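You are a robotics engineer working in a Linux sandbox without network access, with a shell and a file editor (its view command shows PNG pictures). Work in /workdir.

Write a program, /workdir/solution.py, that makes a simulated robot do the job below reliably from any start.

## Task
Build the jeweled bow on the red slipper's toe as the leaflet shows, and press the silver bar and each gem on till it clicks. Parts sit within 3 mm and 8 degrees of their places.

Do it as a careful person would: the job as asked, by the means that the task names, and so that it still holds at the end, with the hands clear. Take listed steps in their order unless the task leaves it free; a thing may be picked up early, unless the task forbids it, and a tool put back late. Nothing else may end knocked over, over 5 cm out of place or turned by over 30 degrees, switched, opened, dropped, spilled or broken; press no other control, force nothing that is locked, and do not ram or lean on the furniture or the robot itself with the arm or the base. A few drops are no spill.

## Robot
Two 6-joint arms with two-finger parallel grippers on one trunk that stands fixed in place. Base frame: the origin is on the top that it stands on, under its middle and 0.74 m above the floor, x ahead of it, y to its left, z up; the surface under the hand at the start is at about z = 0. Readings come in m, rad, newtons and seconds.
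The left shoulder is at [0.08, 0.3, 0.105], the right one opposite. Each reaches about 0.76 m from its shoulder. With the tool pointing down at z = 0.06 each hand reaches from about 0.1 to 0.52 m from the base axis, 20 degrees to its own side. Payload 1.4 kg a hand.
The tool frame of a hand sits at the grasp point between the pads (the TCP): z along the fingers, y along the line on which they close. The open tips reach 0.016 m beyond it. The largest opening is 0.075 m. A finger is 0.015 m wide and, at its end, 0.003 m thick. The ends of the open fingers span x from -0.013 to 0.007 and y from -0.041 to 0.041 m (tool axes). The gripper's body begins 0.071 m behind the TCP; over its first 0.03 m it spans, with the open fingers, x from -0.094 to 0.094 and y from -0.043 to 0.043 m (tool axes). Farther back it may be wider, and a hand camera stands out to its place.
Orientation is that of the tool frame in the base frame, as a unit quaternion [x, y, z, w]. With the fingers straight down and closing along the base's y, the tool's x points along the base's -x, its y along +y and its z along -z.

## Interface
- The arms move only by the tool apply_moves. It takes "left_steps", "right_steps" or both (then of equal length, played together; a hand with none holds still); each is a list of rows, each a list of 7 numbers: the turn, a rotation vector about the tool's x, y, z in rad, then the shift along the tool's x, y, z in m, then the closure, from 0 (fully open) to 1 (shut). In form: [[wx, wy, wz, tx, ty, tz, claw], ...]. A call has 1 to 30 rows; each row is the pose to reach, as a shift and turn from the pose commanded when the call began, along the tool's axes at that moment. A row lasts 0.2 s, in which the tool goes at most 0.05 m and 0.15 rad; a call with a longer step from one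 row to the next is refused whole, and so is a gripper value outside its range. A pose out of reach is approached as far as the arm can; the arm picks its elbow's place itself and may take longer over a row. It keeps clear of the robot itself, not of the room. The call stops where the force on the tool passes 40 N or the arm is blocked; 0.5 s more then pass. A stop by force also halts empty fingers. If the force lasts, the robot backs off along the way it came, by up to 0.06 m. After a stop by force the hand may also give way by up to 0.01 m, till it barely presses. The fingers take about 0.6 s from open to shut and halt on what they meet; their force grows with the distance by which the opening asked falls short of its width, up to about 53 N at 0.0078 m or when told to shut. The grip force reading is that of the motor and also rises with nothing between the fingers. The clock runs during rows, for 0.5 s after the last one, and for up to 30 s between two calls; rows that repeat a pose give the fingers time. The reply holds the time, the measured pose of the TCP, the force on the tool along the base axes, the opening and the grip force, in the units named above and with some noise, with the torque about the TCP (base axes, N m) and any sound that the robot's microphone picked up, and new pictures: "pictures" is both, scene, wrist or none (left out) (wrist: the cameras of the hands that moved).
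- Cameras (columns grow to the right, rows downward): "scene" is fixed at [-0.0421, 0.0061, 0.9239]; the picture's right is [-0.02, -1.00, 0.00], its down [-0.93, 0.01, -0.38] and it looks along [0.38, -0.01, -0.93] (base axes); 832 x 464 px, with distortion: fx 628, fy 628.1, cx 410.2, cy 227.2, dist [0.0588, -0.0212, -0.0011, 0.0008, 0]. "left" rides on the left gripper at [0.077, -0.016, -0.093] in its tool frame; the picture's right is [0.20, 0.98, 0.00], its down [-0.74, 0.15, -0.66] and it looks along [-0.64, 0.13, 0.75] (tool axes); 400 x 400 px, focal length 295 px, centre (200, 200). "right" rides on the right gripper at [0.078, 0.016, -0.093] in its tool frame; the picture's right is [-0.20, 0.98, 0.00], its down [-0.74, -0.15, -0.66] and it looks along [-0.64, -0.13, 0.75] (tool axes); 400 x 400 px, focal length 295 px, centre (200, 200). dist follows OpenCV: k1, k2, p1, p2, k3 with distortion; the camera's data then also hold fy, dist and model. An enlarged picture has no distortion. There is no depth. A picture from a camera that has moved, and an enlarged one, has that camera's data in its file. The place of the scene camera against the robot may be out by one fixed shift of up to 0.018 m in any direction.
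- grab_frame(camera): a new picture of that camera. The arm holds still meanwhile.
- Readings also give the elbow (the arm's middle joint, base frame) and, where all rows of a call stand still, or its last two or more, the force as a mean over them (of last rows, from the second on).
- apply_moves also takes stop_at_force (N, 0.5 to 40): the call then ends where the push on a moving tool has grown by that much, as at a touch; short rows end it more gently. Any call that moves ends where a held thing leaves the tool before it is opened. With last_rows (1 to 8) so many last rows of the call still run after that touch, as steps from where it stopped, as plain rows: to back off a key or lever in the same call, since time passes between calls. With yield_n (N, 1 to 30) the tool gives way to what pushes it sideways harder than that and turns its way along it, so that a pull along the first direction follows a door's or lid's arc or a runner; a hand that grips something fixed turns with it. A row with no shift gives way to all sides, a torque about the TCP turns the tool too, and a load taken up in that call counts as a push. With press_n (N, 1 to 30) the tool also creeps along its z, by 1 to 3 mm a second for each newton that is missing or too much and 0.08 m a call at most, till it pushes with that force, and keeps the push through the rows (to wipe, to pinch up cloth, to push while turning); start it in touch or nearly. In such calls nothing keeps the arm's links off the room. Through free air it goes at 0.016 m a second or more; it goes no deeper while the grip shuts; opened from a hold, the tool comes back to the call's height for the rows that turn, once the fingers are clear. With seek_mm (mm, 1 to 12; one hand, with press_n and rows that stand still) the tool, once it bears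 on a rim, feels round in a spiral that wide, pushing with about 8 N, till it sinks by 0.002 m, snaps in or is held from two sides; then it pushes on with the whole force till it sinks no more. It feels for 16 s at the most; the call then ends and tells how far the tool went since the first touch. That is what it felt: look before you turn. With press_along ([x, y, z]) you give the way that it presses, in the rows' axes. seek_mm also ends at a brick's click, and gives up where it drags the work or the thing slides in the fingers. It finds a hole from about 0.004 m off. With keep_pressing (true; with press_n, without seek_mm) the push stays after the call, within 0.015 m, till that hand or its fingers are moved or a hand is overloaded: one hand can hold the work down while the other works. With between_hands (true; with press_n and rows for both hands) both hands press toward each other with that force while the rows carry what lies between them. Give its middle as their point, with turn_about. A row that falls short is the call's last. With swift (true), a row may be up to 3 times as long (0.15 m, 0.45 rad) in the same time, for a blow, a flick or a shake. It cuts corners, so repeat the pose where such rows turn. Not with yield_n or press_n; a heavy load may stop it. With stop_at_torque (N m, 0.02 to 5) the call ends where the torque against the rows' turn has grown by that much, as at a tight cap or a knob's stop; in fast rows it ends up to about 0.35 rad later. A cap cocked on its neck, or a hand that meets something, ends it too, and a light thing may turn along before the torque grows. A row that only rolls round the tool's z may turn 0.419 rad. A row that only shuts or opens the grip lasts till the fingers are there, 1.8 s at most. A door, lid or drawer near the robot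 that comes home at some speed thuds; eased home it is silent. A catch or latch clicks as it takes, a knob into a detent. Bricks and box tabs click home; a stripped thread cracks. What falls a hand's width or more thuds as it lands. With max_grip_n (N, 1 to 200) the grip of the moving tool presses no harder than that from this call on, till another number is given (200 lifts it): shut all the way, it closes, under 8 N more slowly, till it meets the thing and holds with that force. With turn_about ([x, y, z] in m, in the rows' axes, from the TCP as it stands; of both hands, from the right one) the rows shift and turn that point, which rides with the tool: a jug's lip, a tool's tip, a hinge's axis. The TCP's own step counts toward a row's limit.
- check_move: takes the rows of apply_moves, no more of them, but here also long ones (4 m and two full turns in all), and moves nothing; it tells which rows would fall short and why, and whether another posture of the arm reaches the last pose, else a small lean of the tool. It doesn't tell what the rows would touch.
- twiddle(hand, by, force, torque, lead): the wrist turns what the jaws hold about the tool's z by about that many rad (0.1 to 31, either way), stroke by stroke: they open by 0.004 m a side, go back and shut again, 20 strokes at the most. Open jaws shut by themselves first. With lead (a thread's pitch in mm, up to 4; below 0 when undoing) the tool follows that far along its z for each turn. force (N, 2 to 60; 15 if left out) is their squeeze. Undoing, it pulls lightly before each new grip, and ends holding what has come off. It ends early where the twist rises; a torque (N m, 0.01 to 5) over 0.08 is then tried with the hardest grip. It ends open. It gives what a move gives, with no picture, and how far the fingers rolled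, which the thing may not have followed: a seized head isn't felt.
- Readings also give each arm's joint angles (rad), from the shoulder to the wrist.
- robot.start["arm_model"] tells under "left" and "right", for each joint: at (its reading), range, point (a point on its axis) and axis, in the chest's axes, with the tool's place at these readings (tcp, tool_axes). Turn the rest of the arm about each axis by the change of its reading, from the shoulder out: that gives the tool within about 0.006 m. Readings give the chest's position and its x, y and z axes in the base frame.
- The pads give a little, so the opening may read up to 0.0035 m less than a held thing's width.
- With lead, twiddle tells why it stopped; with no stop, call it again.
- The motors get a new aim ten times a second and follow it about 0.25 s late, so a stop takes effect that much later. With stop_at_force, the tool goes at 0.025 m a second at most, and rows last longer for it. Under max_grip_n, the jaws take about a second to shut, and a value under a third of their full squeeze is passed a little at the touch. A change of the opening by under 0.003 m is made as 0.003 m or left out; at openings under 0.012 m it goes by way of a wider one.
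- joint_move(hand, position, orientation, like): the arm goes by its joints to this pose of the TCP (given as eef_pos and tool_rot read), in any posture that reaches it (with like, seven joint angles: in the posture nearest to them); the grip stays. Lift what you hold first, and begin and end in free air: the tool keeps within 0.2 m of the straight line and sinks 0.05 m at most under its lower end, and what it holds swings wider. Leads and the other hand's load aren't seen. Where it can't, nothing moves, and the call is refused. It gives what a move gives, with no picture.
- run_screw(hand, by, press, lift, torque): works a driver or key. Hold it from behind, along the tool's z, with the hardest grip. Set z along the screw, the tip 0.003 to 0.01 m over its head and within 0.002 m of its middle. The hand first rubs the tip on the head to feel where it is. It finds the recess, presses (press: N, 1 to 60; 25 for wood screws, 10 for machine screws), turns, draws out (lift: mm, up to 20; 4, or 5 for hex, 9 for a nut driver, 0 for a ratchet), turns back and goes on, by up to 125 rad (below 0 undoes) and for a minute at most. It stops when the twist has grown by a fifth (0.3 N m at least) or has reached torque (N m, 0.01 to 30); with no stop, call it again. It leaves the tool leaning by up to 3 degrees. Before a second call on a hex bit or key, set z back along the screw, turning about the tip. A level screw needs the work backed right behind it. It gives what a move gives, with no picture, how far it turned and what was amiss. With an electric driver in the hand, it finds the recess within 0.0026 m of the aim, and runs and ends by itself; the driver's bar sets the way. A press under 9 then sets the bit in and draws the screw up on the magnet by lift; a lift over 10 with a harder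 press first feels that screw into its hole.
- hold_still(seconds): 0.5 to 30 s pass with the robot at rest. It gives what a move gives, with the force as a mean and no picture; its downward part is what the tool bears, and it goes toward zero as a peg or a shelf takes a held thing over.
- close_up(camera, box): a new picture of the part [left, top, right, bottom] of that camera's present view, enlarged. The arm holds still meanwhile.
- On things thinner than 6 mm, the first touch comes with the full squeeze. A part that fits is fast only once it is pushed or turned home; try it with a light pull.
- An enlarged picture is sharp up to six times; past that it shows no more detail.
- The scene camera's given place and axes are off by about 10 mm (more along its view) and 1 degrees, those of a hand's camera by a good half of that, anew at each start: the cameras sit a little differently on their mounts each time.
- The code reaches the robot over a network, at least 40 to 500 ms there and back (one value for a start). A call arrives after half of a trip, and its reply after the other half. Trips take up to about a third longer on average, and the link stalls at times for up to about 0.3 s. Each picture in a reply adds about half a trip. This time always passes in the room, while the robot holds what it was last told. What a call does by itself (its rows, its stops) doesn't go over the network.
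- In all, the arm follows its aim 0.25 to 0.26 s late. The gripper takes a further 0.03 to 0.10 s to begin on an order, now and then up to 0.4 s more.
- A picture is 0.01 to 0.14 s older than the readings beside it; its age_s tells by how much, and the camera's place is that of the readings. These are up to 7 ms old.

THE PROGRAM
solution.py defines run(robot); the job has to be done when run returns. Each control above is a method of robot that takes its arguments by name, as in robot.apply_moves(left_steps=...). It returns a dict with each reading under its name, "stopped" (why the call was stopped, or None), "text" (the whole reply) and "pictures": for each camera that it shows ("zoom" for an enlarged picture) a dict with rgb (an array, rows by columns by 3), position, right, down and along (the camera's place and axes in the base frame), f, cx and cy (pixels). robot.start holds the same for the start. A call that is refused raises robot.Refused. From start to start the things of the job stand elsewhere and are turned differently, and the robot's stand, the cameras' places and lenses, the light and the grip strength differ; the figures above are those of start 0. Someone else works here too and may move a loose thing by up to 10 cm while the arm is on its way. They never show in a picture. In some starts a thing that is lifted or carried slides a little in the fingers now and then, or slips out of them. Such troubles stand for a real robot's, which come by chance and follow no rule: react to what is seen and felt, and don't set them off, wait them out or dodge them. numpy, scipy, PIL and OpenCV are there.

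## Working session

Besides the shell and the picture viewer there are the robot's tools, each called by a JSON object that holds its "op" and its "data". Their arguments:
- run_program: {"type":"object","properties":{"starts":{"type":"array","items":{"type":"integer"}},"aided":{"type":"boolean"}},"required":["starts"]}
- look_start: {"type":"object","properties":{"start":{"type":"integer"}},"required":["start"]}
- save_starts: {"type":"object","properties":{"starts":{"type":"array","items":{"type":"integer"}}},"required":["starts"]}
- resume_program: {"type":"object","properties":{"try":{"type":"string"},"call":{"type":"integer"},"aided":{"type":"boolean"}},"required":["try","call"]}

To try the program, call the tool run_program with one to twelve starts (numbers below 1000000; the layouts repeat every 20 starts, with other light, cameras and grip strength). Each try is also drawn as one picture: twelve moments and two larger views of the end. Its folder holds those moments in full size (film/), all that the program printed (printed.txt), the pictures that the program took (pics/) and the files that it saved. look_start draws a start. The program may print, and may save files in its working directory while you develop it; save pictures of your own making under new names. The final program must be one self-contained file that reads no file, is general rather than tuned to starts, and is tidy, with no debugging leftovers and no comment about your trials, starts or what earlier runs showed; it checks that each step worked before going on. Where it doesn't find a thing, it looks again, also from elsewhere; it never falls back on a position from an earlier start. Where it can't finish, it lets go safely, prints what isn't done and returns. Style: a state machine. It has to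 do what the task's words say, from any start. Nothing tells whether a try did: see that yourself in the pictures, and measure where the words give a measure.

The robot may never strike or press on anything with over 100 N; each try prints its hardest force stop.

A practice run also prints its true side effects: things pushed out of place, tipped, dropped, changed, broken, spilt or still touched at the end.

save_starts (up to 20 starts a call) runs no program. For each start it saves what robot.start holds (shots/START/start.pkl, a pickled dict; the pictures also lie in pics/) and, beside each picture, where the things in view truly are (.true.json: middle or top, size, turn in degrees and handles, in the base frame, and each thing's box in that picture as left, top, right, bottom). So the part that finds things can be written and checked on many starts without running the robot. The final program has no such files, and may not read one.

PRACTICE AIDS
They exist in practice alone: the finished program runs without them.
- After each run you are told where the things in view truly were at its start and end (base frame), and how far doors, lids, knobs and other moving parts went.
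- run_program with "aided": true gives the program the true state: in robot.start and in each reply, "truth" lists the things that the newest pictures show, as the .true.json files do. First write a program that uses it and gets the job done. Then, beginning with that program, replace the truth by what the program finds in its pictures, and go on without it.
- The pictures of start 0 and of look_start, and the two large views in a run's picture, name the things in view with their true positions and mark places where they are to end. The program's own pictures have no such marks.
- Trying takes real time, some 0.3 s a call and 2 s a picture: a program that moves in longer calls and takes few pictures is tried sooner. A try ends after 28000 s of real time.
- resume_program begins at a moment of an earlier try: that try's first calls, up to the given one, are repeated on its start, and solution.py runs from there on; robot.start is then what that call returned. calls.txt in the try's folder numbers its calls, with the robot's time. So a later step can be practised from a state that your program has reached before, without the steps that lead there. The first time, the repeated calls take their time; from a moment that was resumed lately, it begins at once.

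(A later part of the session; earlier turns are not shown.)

View /workdir/v.png

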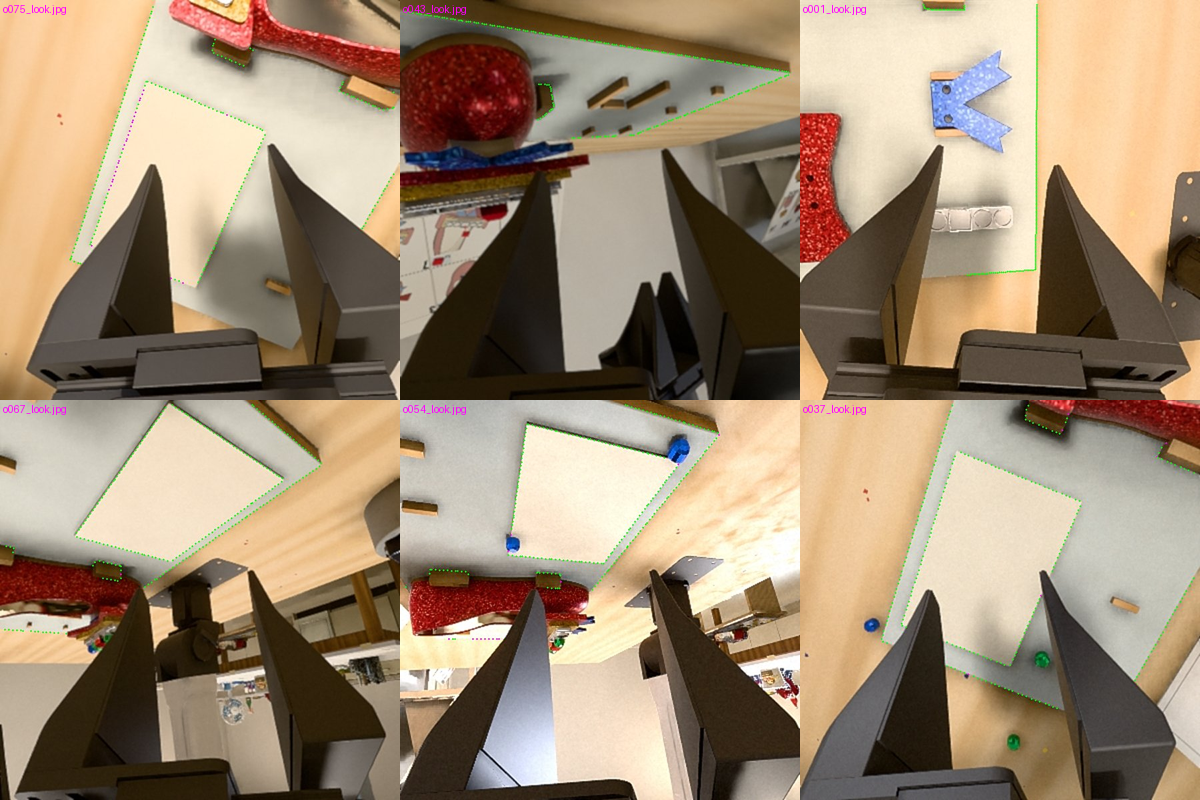

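```bash
cd /workdir && ls && wc -l src/*.py
```

```text
a.png
b.png
build.py
c.png
d.png
dev
keep
mont.py
ov.sh
pics
runs
sheet0.png
sheet1.png
shots
solution.py
src
start0
t1.py
tab.py
tr.sh
trace.txt
v.png
v2.png
   109 src/a_base.py
    76 src/b_kin.py
   190 src/c_shapes.py
   254 src/d_track.py
    88 src/e_find.py
   108 src/f_world.py
   410 src/g_arm.py
   412 src/h_see.py
   283 src/i_plan.py
   442 src/j_job.py
  2372 total
```

```bash
cd /workdir && cat src/e_find.py && diff keep/src_028/e_find.py src/e_find.py | head -200
```

```text
# ---------------------------------------------------------------- finding things anywhere

def resemblance(view, paint, blur):
    """For each pixel, how much it looks like the paint: 0 to 1."""
    shares = view.features(blur)[..., :3]
    warmth = shares[..., 0] - shares[..., 2]
    if paint == "wood":
        return np.clip((warmth - 0.05) / 0.08, 0, 1) * (warmth < 0.38)
    if paint in ("board", "paper"):
        bright = view.features(blur)[..., 3] > np.log(1.0 if paint == "board" else 1.6) + np.log(view.level)
        return np.clip(2 - np.linalg.norm(shares - TINT[PAINT[paint]], axis=2) / 0.05, 0, 1) * bright
    return np.clip(2 - np.linalg.norm(shares - TINT[PAINT[paint]], axis=2) / 0.12, 0, 1)


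def best_place(view, T, marks, places, hidden=False):
    """The place (x, y, yaw, in the frame T of the camera's) at which the marks, points for each
    paint, fall best on their colours. Marks that are hidden or out of view count for nothing."""
    score = np.zeros(len(places))
    c, s = np.cos(places[:, 2:]), np.sin(places[:, 2:])
    for paint, X in marks:
        image = np.pad(np.where(hidden, 0, resemblance(view, paint, 2.0) - 0.4), 1)
        there = np.stack([places[:, :1] + c * X[:, 0] - s * X[:, 1],
                          places[:, 1:2] + s * X[:, 0] + c * X[:, 1], 0 * c + X[:, 2]], -1)
        uv = np.clip(view.project(carry(T, there)) + 1.5, 0, view.size + 1).astype(int)
        score += image[uv[..., 1], uv[..., 0]].mean(1)
    x, y, yaw = places[score.argmax()]
    return flat(x, y, 0, yaw)


def landmarks(scene, count):
    """Some points of each plain colour on the things of the scene, as seen from high above."""
    above = frame(np.diag([1.0, -1, -1]), (0, 0, 5))
    xy = np.random.default_rng(0).permutation(grid(np.arange(-0.14, 0.14, 0.006), np.arange(-0.3, 0.3, 0.006)))
    rays = np.c_[xy / 5, np.ones(len(xy))]
    depth, found = cast([(shape, above @ T) for shape, T in scene], rays)
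    X = carry(above, rays * np.minimum(depth, 9)[:, None])
    return [(paint, X[found == PAINT[paint]][:count]) for paint in ("red", "gold", "blue", "board", "wood")]


def balance(view, T, scene):
    """Takes the board's grey as white, if enough of it is in view."""
    uv = grid(*(np.linspace(4, n - 5, 36) for n in view.size))
    paint = cast([(shape, T @ P) for shape, P in scene], view.rays(uv))[1]
    colours = sample(view.rgb, uv[None])[0]
    for name in ("board", "pad"):
        seen = colours[(paint == PAINT[name]) & (colours.max(1) < 253) & (colours.sum(1) > 120)]
        if len(seen) >= 30:
            white = np.median(seen / seen.sum(1, keepdims=True), 0) / TINT[PAINT[name]]
            if np.abs(white / view.white - 1).max() < 0.25:
                view.set_white(white)
            return


def guess_white(view):
    """Takes the palest pixels for paper."""
    pixels = view.rgb.reshape(-1, 3)
    pixels = pixels[pixels.max(1) < 253]
    white = pixels[np.argsort(pixels.min(1))[-len(pixels) // 20:]].mean(0)
    view.set_white(3 * white / white.sum() * [0.96, 1, 1.04])


def find_board(view, kit):
    """The board's pose in the frame of the scene camera; `kit` is what should lie on it."""
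    guess_white(view)
    scene = kit + [(TABLE, np.eye(4))]
    places = grid(np.arange(0.1, 0.6, 0.015), np.arange(-0.5, 0.55, 0.015), np.arange(-180, 180, 6) * DEG)
    fit = Fit(inv(view.pose) @ best_place(view, inv(view.pose), landmarks(scene, 30), places))
    eye = inv(fit.T)[:3, 3]
    along_view = np.r_[0, 0, 0, 0.6 * DEG * eye * np.hypot(*eye[:2]) / eye[2]]
    for prior in (spread((1, 1, 2.5), (10, 10, 10)), spread(1, 4)):
        balance(view, fit.T, scene)
        fit = measure([view], fit.T, np.c_[prior, along_view], scene)
    return fit


def find_leaflet(view, T, others):
    """The leaflet's pose in the board's frame, which is at T in the camera's."""
    face = grid([0.004, 0.015, 0.05], np.linspace(-0.2, 0.2, 11))
    marks = [("paper", np.c_[face[:, 0] * 0.7, face[:, 1], face[:, 0] + 0.002]),
             ("wood", np.vstack([grid([-0.005, -0.012], np.linspace(-0.2, 0.2, 9), [0]),
                                 grid([-0.005, 0.02], [-0.23, -0.22, 0.22, 0.23], [0])]))]
    places = grid(np.arange(0.13, 0.22, 0.004), np.arange(-0.3, 0.3, 0.008), np.arange(-12, 13, 1.5) * DEG)
    place = best_place(view, T, marks, places)
    others = [(shape, T @ P) for shape, P in others]
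    fit = measure([view], T @ place, spread((0, 0, 1), (3, 8, 0)), [(LEAFLET, np.eye(4))], others)
    fit.T = inv(T) @ fit.T
    return fit
16c16
< def best_place(view, T, marks, places):
---
> def best_place(view, T, marks, places, hidden=False):
18c18
<     paint, fall best on their colours; and that score, 0 to 1."""
---
>     paint, fall best on their colours. Marks that are hidden or out of view count for nothing."""
22c22
<         image = np.pad(resemblance(view, paint, 2.0), 1)
---
>         image = np.pad(np.where(hidden, 0, resemblance(view, paint, 2.0) - 0.4), 1)
26c26
<         score += image[uv[..., 1], uv[..., 0]].mean(1) / len(marks)
---
>         score += image[uv[..., 1], uv[..., 0]].mean(1)
28c28
<     return flat(x, y, 0, yaw), score.max()
---
>     return flat(x, y, 0, yaw)
31,32c31,32
< def top_points(scene, paint, count, reach=(0.14, 0.3)):
<     """Points of that paint on the things of the scene, as seen from high above."""
---
> def landmarks(scene, count):
>     """Some points of each plain colour on the things of the scene, as seen from high above."""
34c34
<     xy = grid(*(np.arange(-r, r, 0.006) for r in reach))
---
>     xy = np.random.default_rng(0).permutation(grid(np.arange(-0.14, 0.14, 0.006), np.arange(-0.3, 0.3, 0.006)))
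37,38c37,38
<     X = carry(above, (rays * np.minimum(depth, 9)[:, None])[found == PAINT[paint]])
<     return X[np.random.default_rng(0).permutation(len(X))[:count]]
---
>     X = carry(above, rays * np.minimum(depth, 9)[:, None])
>     return [(paint, X[found == PAINT[paint]][:count]) for paint in ("red", "gold", "blue", "board", "wood")]
55,56c55,56
< def find_board(view, kit):
<     """The board's pose in the frame of the scene camera; `kit` is what should lie on it."""
---
> def guess_white(view):
>     """Takes the palest pixels for paper."""
60a61,65
> 
> 
> def find_board(view, kit):
>     """The board's pose in the frame of the scene camera; `kit` is what should lie on it."""
>     guess_white(view)
62,65c67,70
<     marks = [(paint, top_points(scene, paint, 30)) for paint in ("red", "gold", "blue", "board", "wood")]
<     places = grid(np.arange(0.15, 0.6, 0.015), np.arange(-0.5, 0.5, 0.015), np.arange(-180, 180, 6) * DEG)
<     T = inv(view.pose) @ best_place(view, inv(view.pose), marks, places)[0]
<     fit = Fit(T)
---
>     places = grid(np.arange(0.1, 0.6, 0.015), np.arange(-0.5, 0.55, 0.015), np.arange(-180, 180, 6) * DEG)
>     fit = Fit(inv(view.pose) @ best_place(view, inv(view.pose), landmarks(scene, 30), places))
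>     eye = inv(fit.T)[:3, 3]
>     along_view = np.r_[0, 0, 0, 0.6 * DEG * eye * np.hypot(*eye[:2]) / eye[2]]
68c73
<         fit = measure([view], fit.T, prior, scene)
---
>         fit = measure([view], fit.T, np.c_[prior, along_view], scene)
79c84
<     place = best_place(view, T, marks, places)[0]
---
>     place = best_place(view, T, marks, places)
```

```bash
cd /workdir && cat src/a_base.py src/b_kin.py src/c_shapes.py
```

```text
import re
from functools import lru_cache

import numpy as np
import cv2
from scipy.spatial import ConvexHull
from scipy.spatial.distance import cdist
from scipy.spatial.transform import Rotation

MM = 1e-3
DEG = np.pi / 180
UP = np.array([0.0, 0.0, 1.0])
COMPASS = np.array([(np.cos(a), np.sin(a)) for a in np.arange(0, 360, 10) * DEG])


# ---------------------------------------------------------------- rigid motions

def unit(v):
    v = np.asarray(v, float)
    return v / np.maximum(np.linalg.norm(v, axis=-1, keepdims=True), 1e-12)


def wrap(a, period=2 * np.pi):
    return (a + period / 2) % period - period / 2


def rot(v):
    return Rotation.from_rotvec(np.array(v, float)).as_matrix()


def rotvec(R):
    return Rotation.from_matrix(R).as_rotvec()


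def frame(R=None, p=(0, 0, 0)):
    T = np.eye(4)
    if R is not None:
        T[:3, :3] = R
    T[:3, 3] = p
    return T


def frames(R, p):
    T = np.tile(np.eye(4), (len(R), 1, 1))
    T[:, :3, :3], T[:, :3, 3] = R, p
    return T


def flat(x, y, z=0.0, yaw=0.0):
    return frame(rot([0, 0, yaw]), (x, y, z))


def inv(T):
    return frame(T[:3, :3].T, -T[:3, :3].T @ T[:3, 3])


def carry(T, X):
    return np.asarray(X) @ T[:3, :3].T + T[:3, 3]


def shifted(T, d):
    T = T.copy()
    T[..., :3, 3] += d
    return T


def lifted(T, height):
    return shifted(T, np.multiply.outer(height, UP))


def step(x):
    """The motion with rotation vector x[:3] and shift x[3:]."""
    return frame(rot(x[:3]), x[3:])


def unstep(T):
    return np.r_[rotvec(T[:3, :3]), T[:3, 3]]


def adjoint(T):
    """Takes a small step in the axes of T into the axes in which T is given."""
    A = np.kron(np.eye(2), T[:3, :3])
    A[3:, :3] = np.cross(T[:3, 3], T[:3, :3].T).T
    return A


def between(A, B, s):
    R = A[:3, :3] @ rot(s * rotvec(A[:3, :3].T @ B[:3, :3]))
    return frame(R, A[:3, 3] + s * (B[:3, 3] - A[:3, 3]))


def apart(A, B):
    """Distance and angle between two poses."""
    x = unstep(inv(A) @ B)
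    return np.linalg.norm(x[3:]), np.linalg.norm(x[:3])


def grid(*axes):
    """Every combination of the values on these axes, one in a row."""
    return np.stack(np.meshgrid(*axes, indexing="ij"), -1).reshape(-1, len(axes))


def yaw_of(T):
    return np.arctan2(T[1, 0], T[0, 0])


def tilt_of(T):
    return np.arccos(np.clip(T[2, 2], -1, 1))


# ---------------------------------------------------------------- kinematics

JOINTS = [0, 1, 3, 4, 5, 6]


class Chain:
    """One arm: base swivel, three pitch joints, wrist swing and wrist roll."""

    def __init__(self, start, side):
        model = start["arm_model"][side]
        chest = frame(np.array(start["chest axes"], float).T, start["chest position"])
        self.at = np.array(model["at"])[JOINTS]
        self.range = np.array(model["range"])[JOINTS]
        self.point = carry(chest, np.array(model["point"])[JOINTS])
        self.axis = unit(np.array(model["axis"])[JOINTS] @ chest[:3, :3].T)
        self.home = chest @ frame(rot(rotvec(np.array(model["tool_axes"]).T)), model["tcp"])
        p, a = self.point, self.axis
        self.base = p[0]
        along = np.linalg.lstsq(np.c_[a[4], -a[5]], p[5] - p[4], rcond=None)[0]
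        wrist = p[4] + along[0] * a[4]
        self.wrist = carry(inv(self.home), wrist)
        out = unit((wrist - self.base) * [1, 1, 0])
        plane = [np.array([(x - self.base) @ out, x[2]]) for x in (p[1], p[2], p[3], wrist)]
        self.shoulder = plane[0]
        self.links = np.linalg.norm(np.diff(plane, axis=0), axis=1)
        self.zero = self._angles(self.home[None])[0]
        probe = np.array([self.forward(self.at + d) for d in 0.01 * np.eye(6)])
        self.sign = np.sign(np.diag(self._angles(probe) - self.zero))

    def frames(self, q):
        """How each link has moved from the model's posture."""
        T, out = np.eye(4), []
        for R, p in zip(rot(self.axis * (q - self.at)[:, None]), self.point):
            T = T @ frame(R, p - R @ p)
            out.append(T)
        return out

    def forward(self, q):
        return self.frames(q)[-1] @ self.home

    def axes(self, q):
        moved = self.frames(q)
        return (np.array([T[:3, :3] @ a for T, a in zip(moved, self.axis)]),
                np.array([carry(T, p) for T, p in zip(moved, self.point)]))

    def jacobian(self, q, at):
        """Turn (rows 0 to 2) and shift of the point `at` for each joint, in base axes."""
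        a, p = self.axes(q)
        return np.vstack([a.T, np.cross(a, at - p).T])

    def _angles(self, T):
        x, z = T[:, :3, 0], T[:, :3, 2]
        wrist = T[:, :3, :3] @ self.wrist + T[:, :3, 3]
        out = unit((wrist - self.base) * [1, 1, 0])
        side = np.cross(UP, out)
        swing = np.sum(z * side, 1)
        link = unit(z - swing[:, None] * side)
        ahead = np.cross(side, link)
        roll = np.arctan2(np.sum(np.cross(ahead, x) * z, 1), np.sum(ahead * x, 1))
        upper, fore, last = self.links
        r = np.sum((wrist - last * link - self.base) * out, 1) - self.shoulder[0]
        h = wrist[:, 2] - last * link[:, 2] - self.shoulder[1]
        with np.errstate(invalid="ignore"):
            bend = np.arccos((r * r + h * h - upper ** 2 - fore ** 2) / (2 * upper * fore))
        first = np.arctan2(r, h) - np.arctan2(fore * np.sin(bend), upper + fore * np.cos(bend))
        third = np.arctan2(np.sum(link * out, 1), link[:, 2]) % (2 * np.pi)
        return np.c_[np.arctan2(out[:, 1], out[:, 0]), first, bend, third - first - bend,
                     np.arcsin(np.clip(swing, -1, 1)), roll]

    def inverse(self, T):
        """Joint angles (elbow up) for one pose or a stack of poses; nan out of reach."""
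        T = np.asarray(T)
        q = self.at + self.sign * (self._angles(T.reshape(-1, 4, 4)) - self.zero)
        return q.reshape(T.shape[:-2] + (6,))


# ---------------------------------------------------------------- shapes

# Shares of red, green and blue in each surface, with the board's grey as white.
TINTS = {
    "board": (0.333, 0.333, 0.333), "pad": (0.354, 0.333, 0.313), "wood": (0.44, 0.33, 0.23),
    "silver": (0.34, 0.328, 0.332), "paper": (0.35, 0.33, 0.32), "finger": (0.34, 0.33, 0.33),
    "red": (0.69, 0.16, 0.15), "gold": (0.556, 0.403, 0.041), "blue": (0.09, 0.29, 0.62),
    "green": (0.06, 0.68, 0.26), "other": (0.333, 0.333, 0.333),
}
PAINT = {name: i for i, name in enumerate(TINTS)}
TINT = np.array(list(TINTS.values()))


class Shape:
    """Convex pieces, each given as (corners in mm, paint) or (corners, paint, False) if its
    outline is too rough to be measured. Glossy faces mirror their background when seen aslant."""

    def __init__(self, pieces, glossy=False):
        self.glossy = glossy
        planes, ends, faces, spans, owner, self.first, self.corners = [], [], [], [], [], [], []
        for k, piece in enumerate(pieces):
            X = np.asarray(piece[0], float) * MM
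            hull = ConvexHull(X)
            keep = np.unique(np.round(hull.equations * [1, 1, 1, 1e3], 3), axis=0, return_index=True)[1]
            self.first.append(len(planes))
            self.corners.append(X[hull.vertices])
            planes.extend(hull.equations[keep])
            for i, others in enumerate(hull.neighbors if len(piece) == 2 else []):
                for c, j in enumerate(others):
                    n, m = hull.equations[i, :3], hull.equations[j, :3]
                    if j > i and n @ m < 0.9999:
                        a, b = X[np.delete(hull.simplices[i], c)]
                        cuts = np.linspace(a, b, int(np.linalg.norm(b - a) / 0.012) + 2)
                        on = np.abs(X @ hull.equations[[i, j], :3].T + hull.equations[[i, j], 3]) < 1e-6
                        away = np.linalg.norm(np.cross(X - a, unit(b - a)), axis=1)
                        for pair in zip(cuts, cuts[1:]):
                            ends.append(pair)
                            spans.append((on * away[:, None]).max(0))
                            faces.append((n, m))
                            owner.append(k)
        self.planes = np.array(planes)
        self.paint = np.array([PAINT[piece[1]] for piece in pieces])
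        self.ends = np.array(ends).reshape(-1, 2, 3)
        self.faces = np.array(faces).reshape(-1, 2, 3)
        self.spans = np.array(spans).reshape(-1, 2)
        self.owner = np.array(owner, int)
        self.points = np.vstack(self.corners)
        self.low, self.high = self.points.min(0), self.points.max(0)
        self.middle = (self.low + self.high) / 2

    def cast(self, eye, rays):
        """Where each ray first meets the shape (in ray lengths) and the paint there."""
        gap = eye @ self.planes[:, :3].T + self.planes[:, 3]
        rate = rays @ self.planes[:, :3].T
        t = -gap / np.where(np.abs(rate) < 1e-12, 1e-12, rate)
        enter = np.maximum.reduceat(np.where(rate <= -1e-12, t, 0.0), self.first, axis=1)
        leave = np.minimum.reduceat(np.where(rate > -1e-12, t, np.inf), self.first, axis=1)
        enter[enter >= leave] = np.inf
        return enter.min(1), self.paint[enter.argmin(1)]

    def distance(self, X):
        """A lower bound on how far each point is from the shape; negative inside."""
        out = np.maximum(self.low - X, X - self.high).max(1)
        near = out < 0.07
        gaps = X[near] @ self.planes[:, :3].T + self.planes[:, 3]
        out[near] = np.maximum(out[near], np.maximum.reduceat(gaps, self.first, axis=1).min(1))
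        return out


def prism(outline, low, high):
    return [(x, y, z) for x, y in outline for z in (low, high)]


def block(x0, x1, y0, y1, z0, z1):
    return prism([(x0, y0), (x1, y0), (x1, y1), (x0, y1)], z0, z1)


def ring(x, y, radius, z, sides=20):
    a = np.arange(sides) * 2 * np.pi / sides
    return [(x + radius * c, y + radius * s, z) for c, s in zip(np.cos(a), np.sin(a))]


def mirrored(points):
    return [(p[0], -p[1], *p[2:]) for p in points]


def rounded(outline, radii):
    """A convex outline with its corners rounded."""
    P, out = np.array(outline, float), []
    for before, p, after, r in zip(np.roll(P, 1, 0), P, np.roll(P, -1, 0), radii):
        u, v = unit(before - p), unit(after - p)
        centre = p + unit(u + v) * r / np.sqrt((1 - u @ v) / 2)
        a, b = (p + w * ((centre - p) @ w) - centre for w in (u, v))
        out += [centre + r * unit(a + s * (b - a)) for s in np.linspace(0, 1, 5)] if r else [p]
    return out


def bow_shape(waist, length, width, thickness, paint):
    wing = prism(rounded([(waist, 17), (width, length), (-width, length), (-waist, 17)], [0, 4, 4, 0]),
                 0, thickness)
    return Shape([(block(-waist, waist, -17, 17, 0, thickness), paint), (wing, paint), (mirrored(wing), paint)],
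                 glossy=True)


def ribbon_shape():
    halves = [prism(o, 0, 5) for o in ([(-4, 0), (-4, 17), (-44, 40), (-41, 27), (-12, 2)],
                                       [(-4, 0), (-4, 5), (-41, 27), (-52, 20), (-12, 0)])]
    pieces = [block(-4, 12, -17, 17, 0, 5)] + halves + [mirrored(h) for h in halves]
    return Shape([(p, "blue") for p in pieces], glossy=True)


def bar_shape():
    """Its sides mirror what lies under it, so they are drawn in under its upper rim."""
    rim = prism(rounded([(10, 45.7), (-10, 45.7), (-10, -45.7), (10, -45.7)], [4] * 4), 4.3, 5.3)
    pieces = [rim + block(-5, 5, -39, 39, 0, 0), block(-9.6, 9.6, -9.6, 9.6, 5.3, 8)]
    for y, r in ((19.4, 8.6), (37.2, 8.1)):
        pieces += [ring(0, s * y, r, 5.3) + ring(0, s * y, r, 8) for s in (1, -1)]
    return Shape([(p, "silver") for p in pieces])


def round_gem_shape(r, paint):
    levels = [(r - 1.3, 0), (r, 1.3), (r, 8.5), (0.82 * r, 10.9), (0.5 * r, 12.5)]
    return Shape([(sum((ring(0, 0, a, z, 12) for a, z in levels), []), paint)], glossy=True)


def square_gem_shape():
    levels = [(6.7, 0), (8, 1.3), (8, 8.5), (6.6, 10.9), (4, 12.5)]
    return Shape([(sum((block(-a, a, -a, a, z, z) for a, z in levels), []), "red")], glossy=True)


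def holder_pieces():
    """The blocks around the slipper and the rails on which the flat parts lie."""
    blocks = [block(-61.8, -32.2, 44.8, 54.4, 12, 27.9), block(45.5, 84.8, 33.7, 43.4, 12, 27.9)]
    rails = [block(x0, x1, y - 3, y + 3, 12, 20) for x0, x1, y in (
        (-85, -33, 103), (-85, -33, 147), (53, 77, 160), (53, 77, 220), (63, 87, -160), (63, 87, -220))]
    rails += [block(x - 3, x + 3, y0, y1, 12, 20) for x, y0, y1 in ((-20, 213, 227), (-80, 213, 227), (-37, 113, 137))]
    return [(b, "wood") for b in blocks + [mirrored(b) for b in blocks]] + [(r, "wood", False) for r in rails]


def board_shape():
    return Shape([(block(-119.75, 119.75, -279.75, 279.75, 11.2, 11.6), "board"),
                  (block(-119.75, 119.75, -279.75, 279.75, 0, 11.2), "wood", False),
                  (block(-104.7, 4.7, -254.7, -95.3, 14.7, 14.9), "pad"),
                  (block(-104.5, 4.5, -254.5, -95.5, 11.6, 14.7), "board", False)] + holder_pieces())


def slipper_shape():
    """In the frame of the plate's top, midway between the pins."""
    def vamp(x, half, top):
        return [(x, s * half * a, z) for s in (1, -1)
                for a, z in ((1, -50), (1, (top - 50) / 2), (0.8, top - 0.2 * (top + 50)), (0.35, top))]

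    toe = vamp(-51, 6, -35) + vamp(-43, 19, -26) + vamp(-26, 30, -16) + vamp(-6, 38, -8) + vamp(20, 41, -4)
    cuts = [block(x, x, inner, outer, -50, top) for x, inner, outer, top in (
        (20, 15, 40, -7), (35, 29.5, 38, -8), (80, 25.5, 33, -6), (125, 20, 28, 8), (160, 8, 20, 14), (176, 0, 7, 15))]
    walls = [a + b for a, b in zip(cuts, cuts[1:])]
    pins = [ring(0, y, 2.5, 0) + ring(0, y, 2.5, 20.5) + ring(0, y, 1.2, 22) for y in (11, -11)]
    return Shape([(toe, "red", False), (block(-10.8, 10.8, -18, 18, -14, -0.3), "silver")]
                 + [(p, "silver") for p in pins] + [(w, "other", False) for w in walls + [mirrored(w) for w in walls]])


def leaflet_shape():
    """In the frame of the middle of its lower edge; it leans back along x."""
    side = [(0, 2), (3, 0), (186.5, 262.5), (183.5, 264.5)]
    return Shape([([(x, y, z) for x, z in side for y in (-210, 210)], "paper")])


def finger_shape(side):
    """In the tool's axes, with its pad at y = 0 and its back toward `side`."""
    cuts = [block(a, b, side * inner, side * outer, z, z) for z, a, b, inner, outer in (
        (16, -5.6, 5.4, 0, 2.8), (2.3, -17.7, 5.5, 0, 5.2), (-11.2, -29.4, 5.5, 0.76, 7.6),
        (-45, -59.7, 7.2, 2.8, 20), (-53, -94, 9, 2.8, 25), (-64, -94, 9, 2.8, 25))]
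    pieces = [(a + b, "finger") for a, b in zip(cuts, cuts[1:])]
    return Shape(pieces[:3] + [piece + (False,) for piece in pieces[3:]])


def hand_parts(width):
    return [(FINGERS[0], flat(0, width / 2)), (FINGERS[1], flat(0, -width / 2)), (PALM, np.eye(4))]


FINGERS = finger_shape(1), finger_shape(-1)
PALM = Shape([(block(-96, 12, -45, 45, -101, -54), "finger", False)])
HOLDERS = Shape(holder_pieces())
LEAFLET = leaflet_shape()
TABLE = Shape([(block(-300, 900, -900, 1200, -30, 0), "wood", False)])
BOARD = board_shape()
SLIPPER = slipper_shape()
INSOLE = Shape([(prism([(20, -38), (20, 38), (125, 25), (170, 9), (170, -9), (125, -25)], -50, -45), "other", False)])
```

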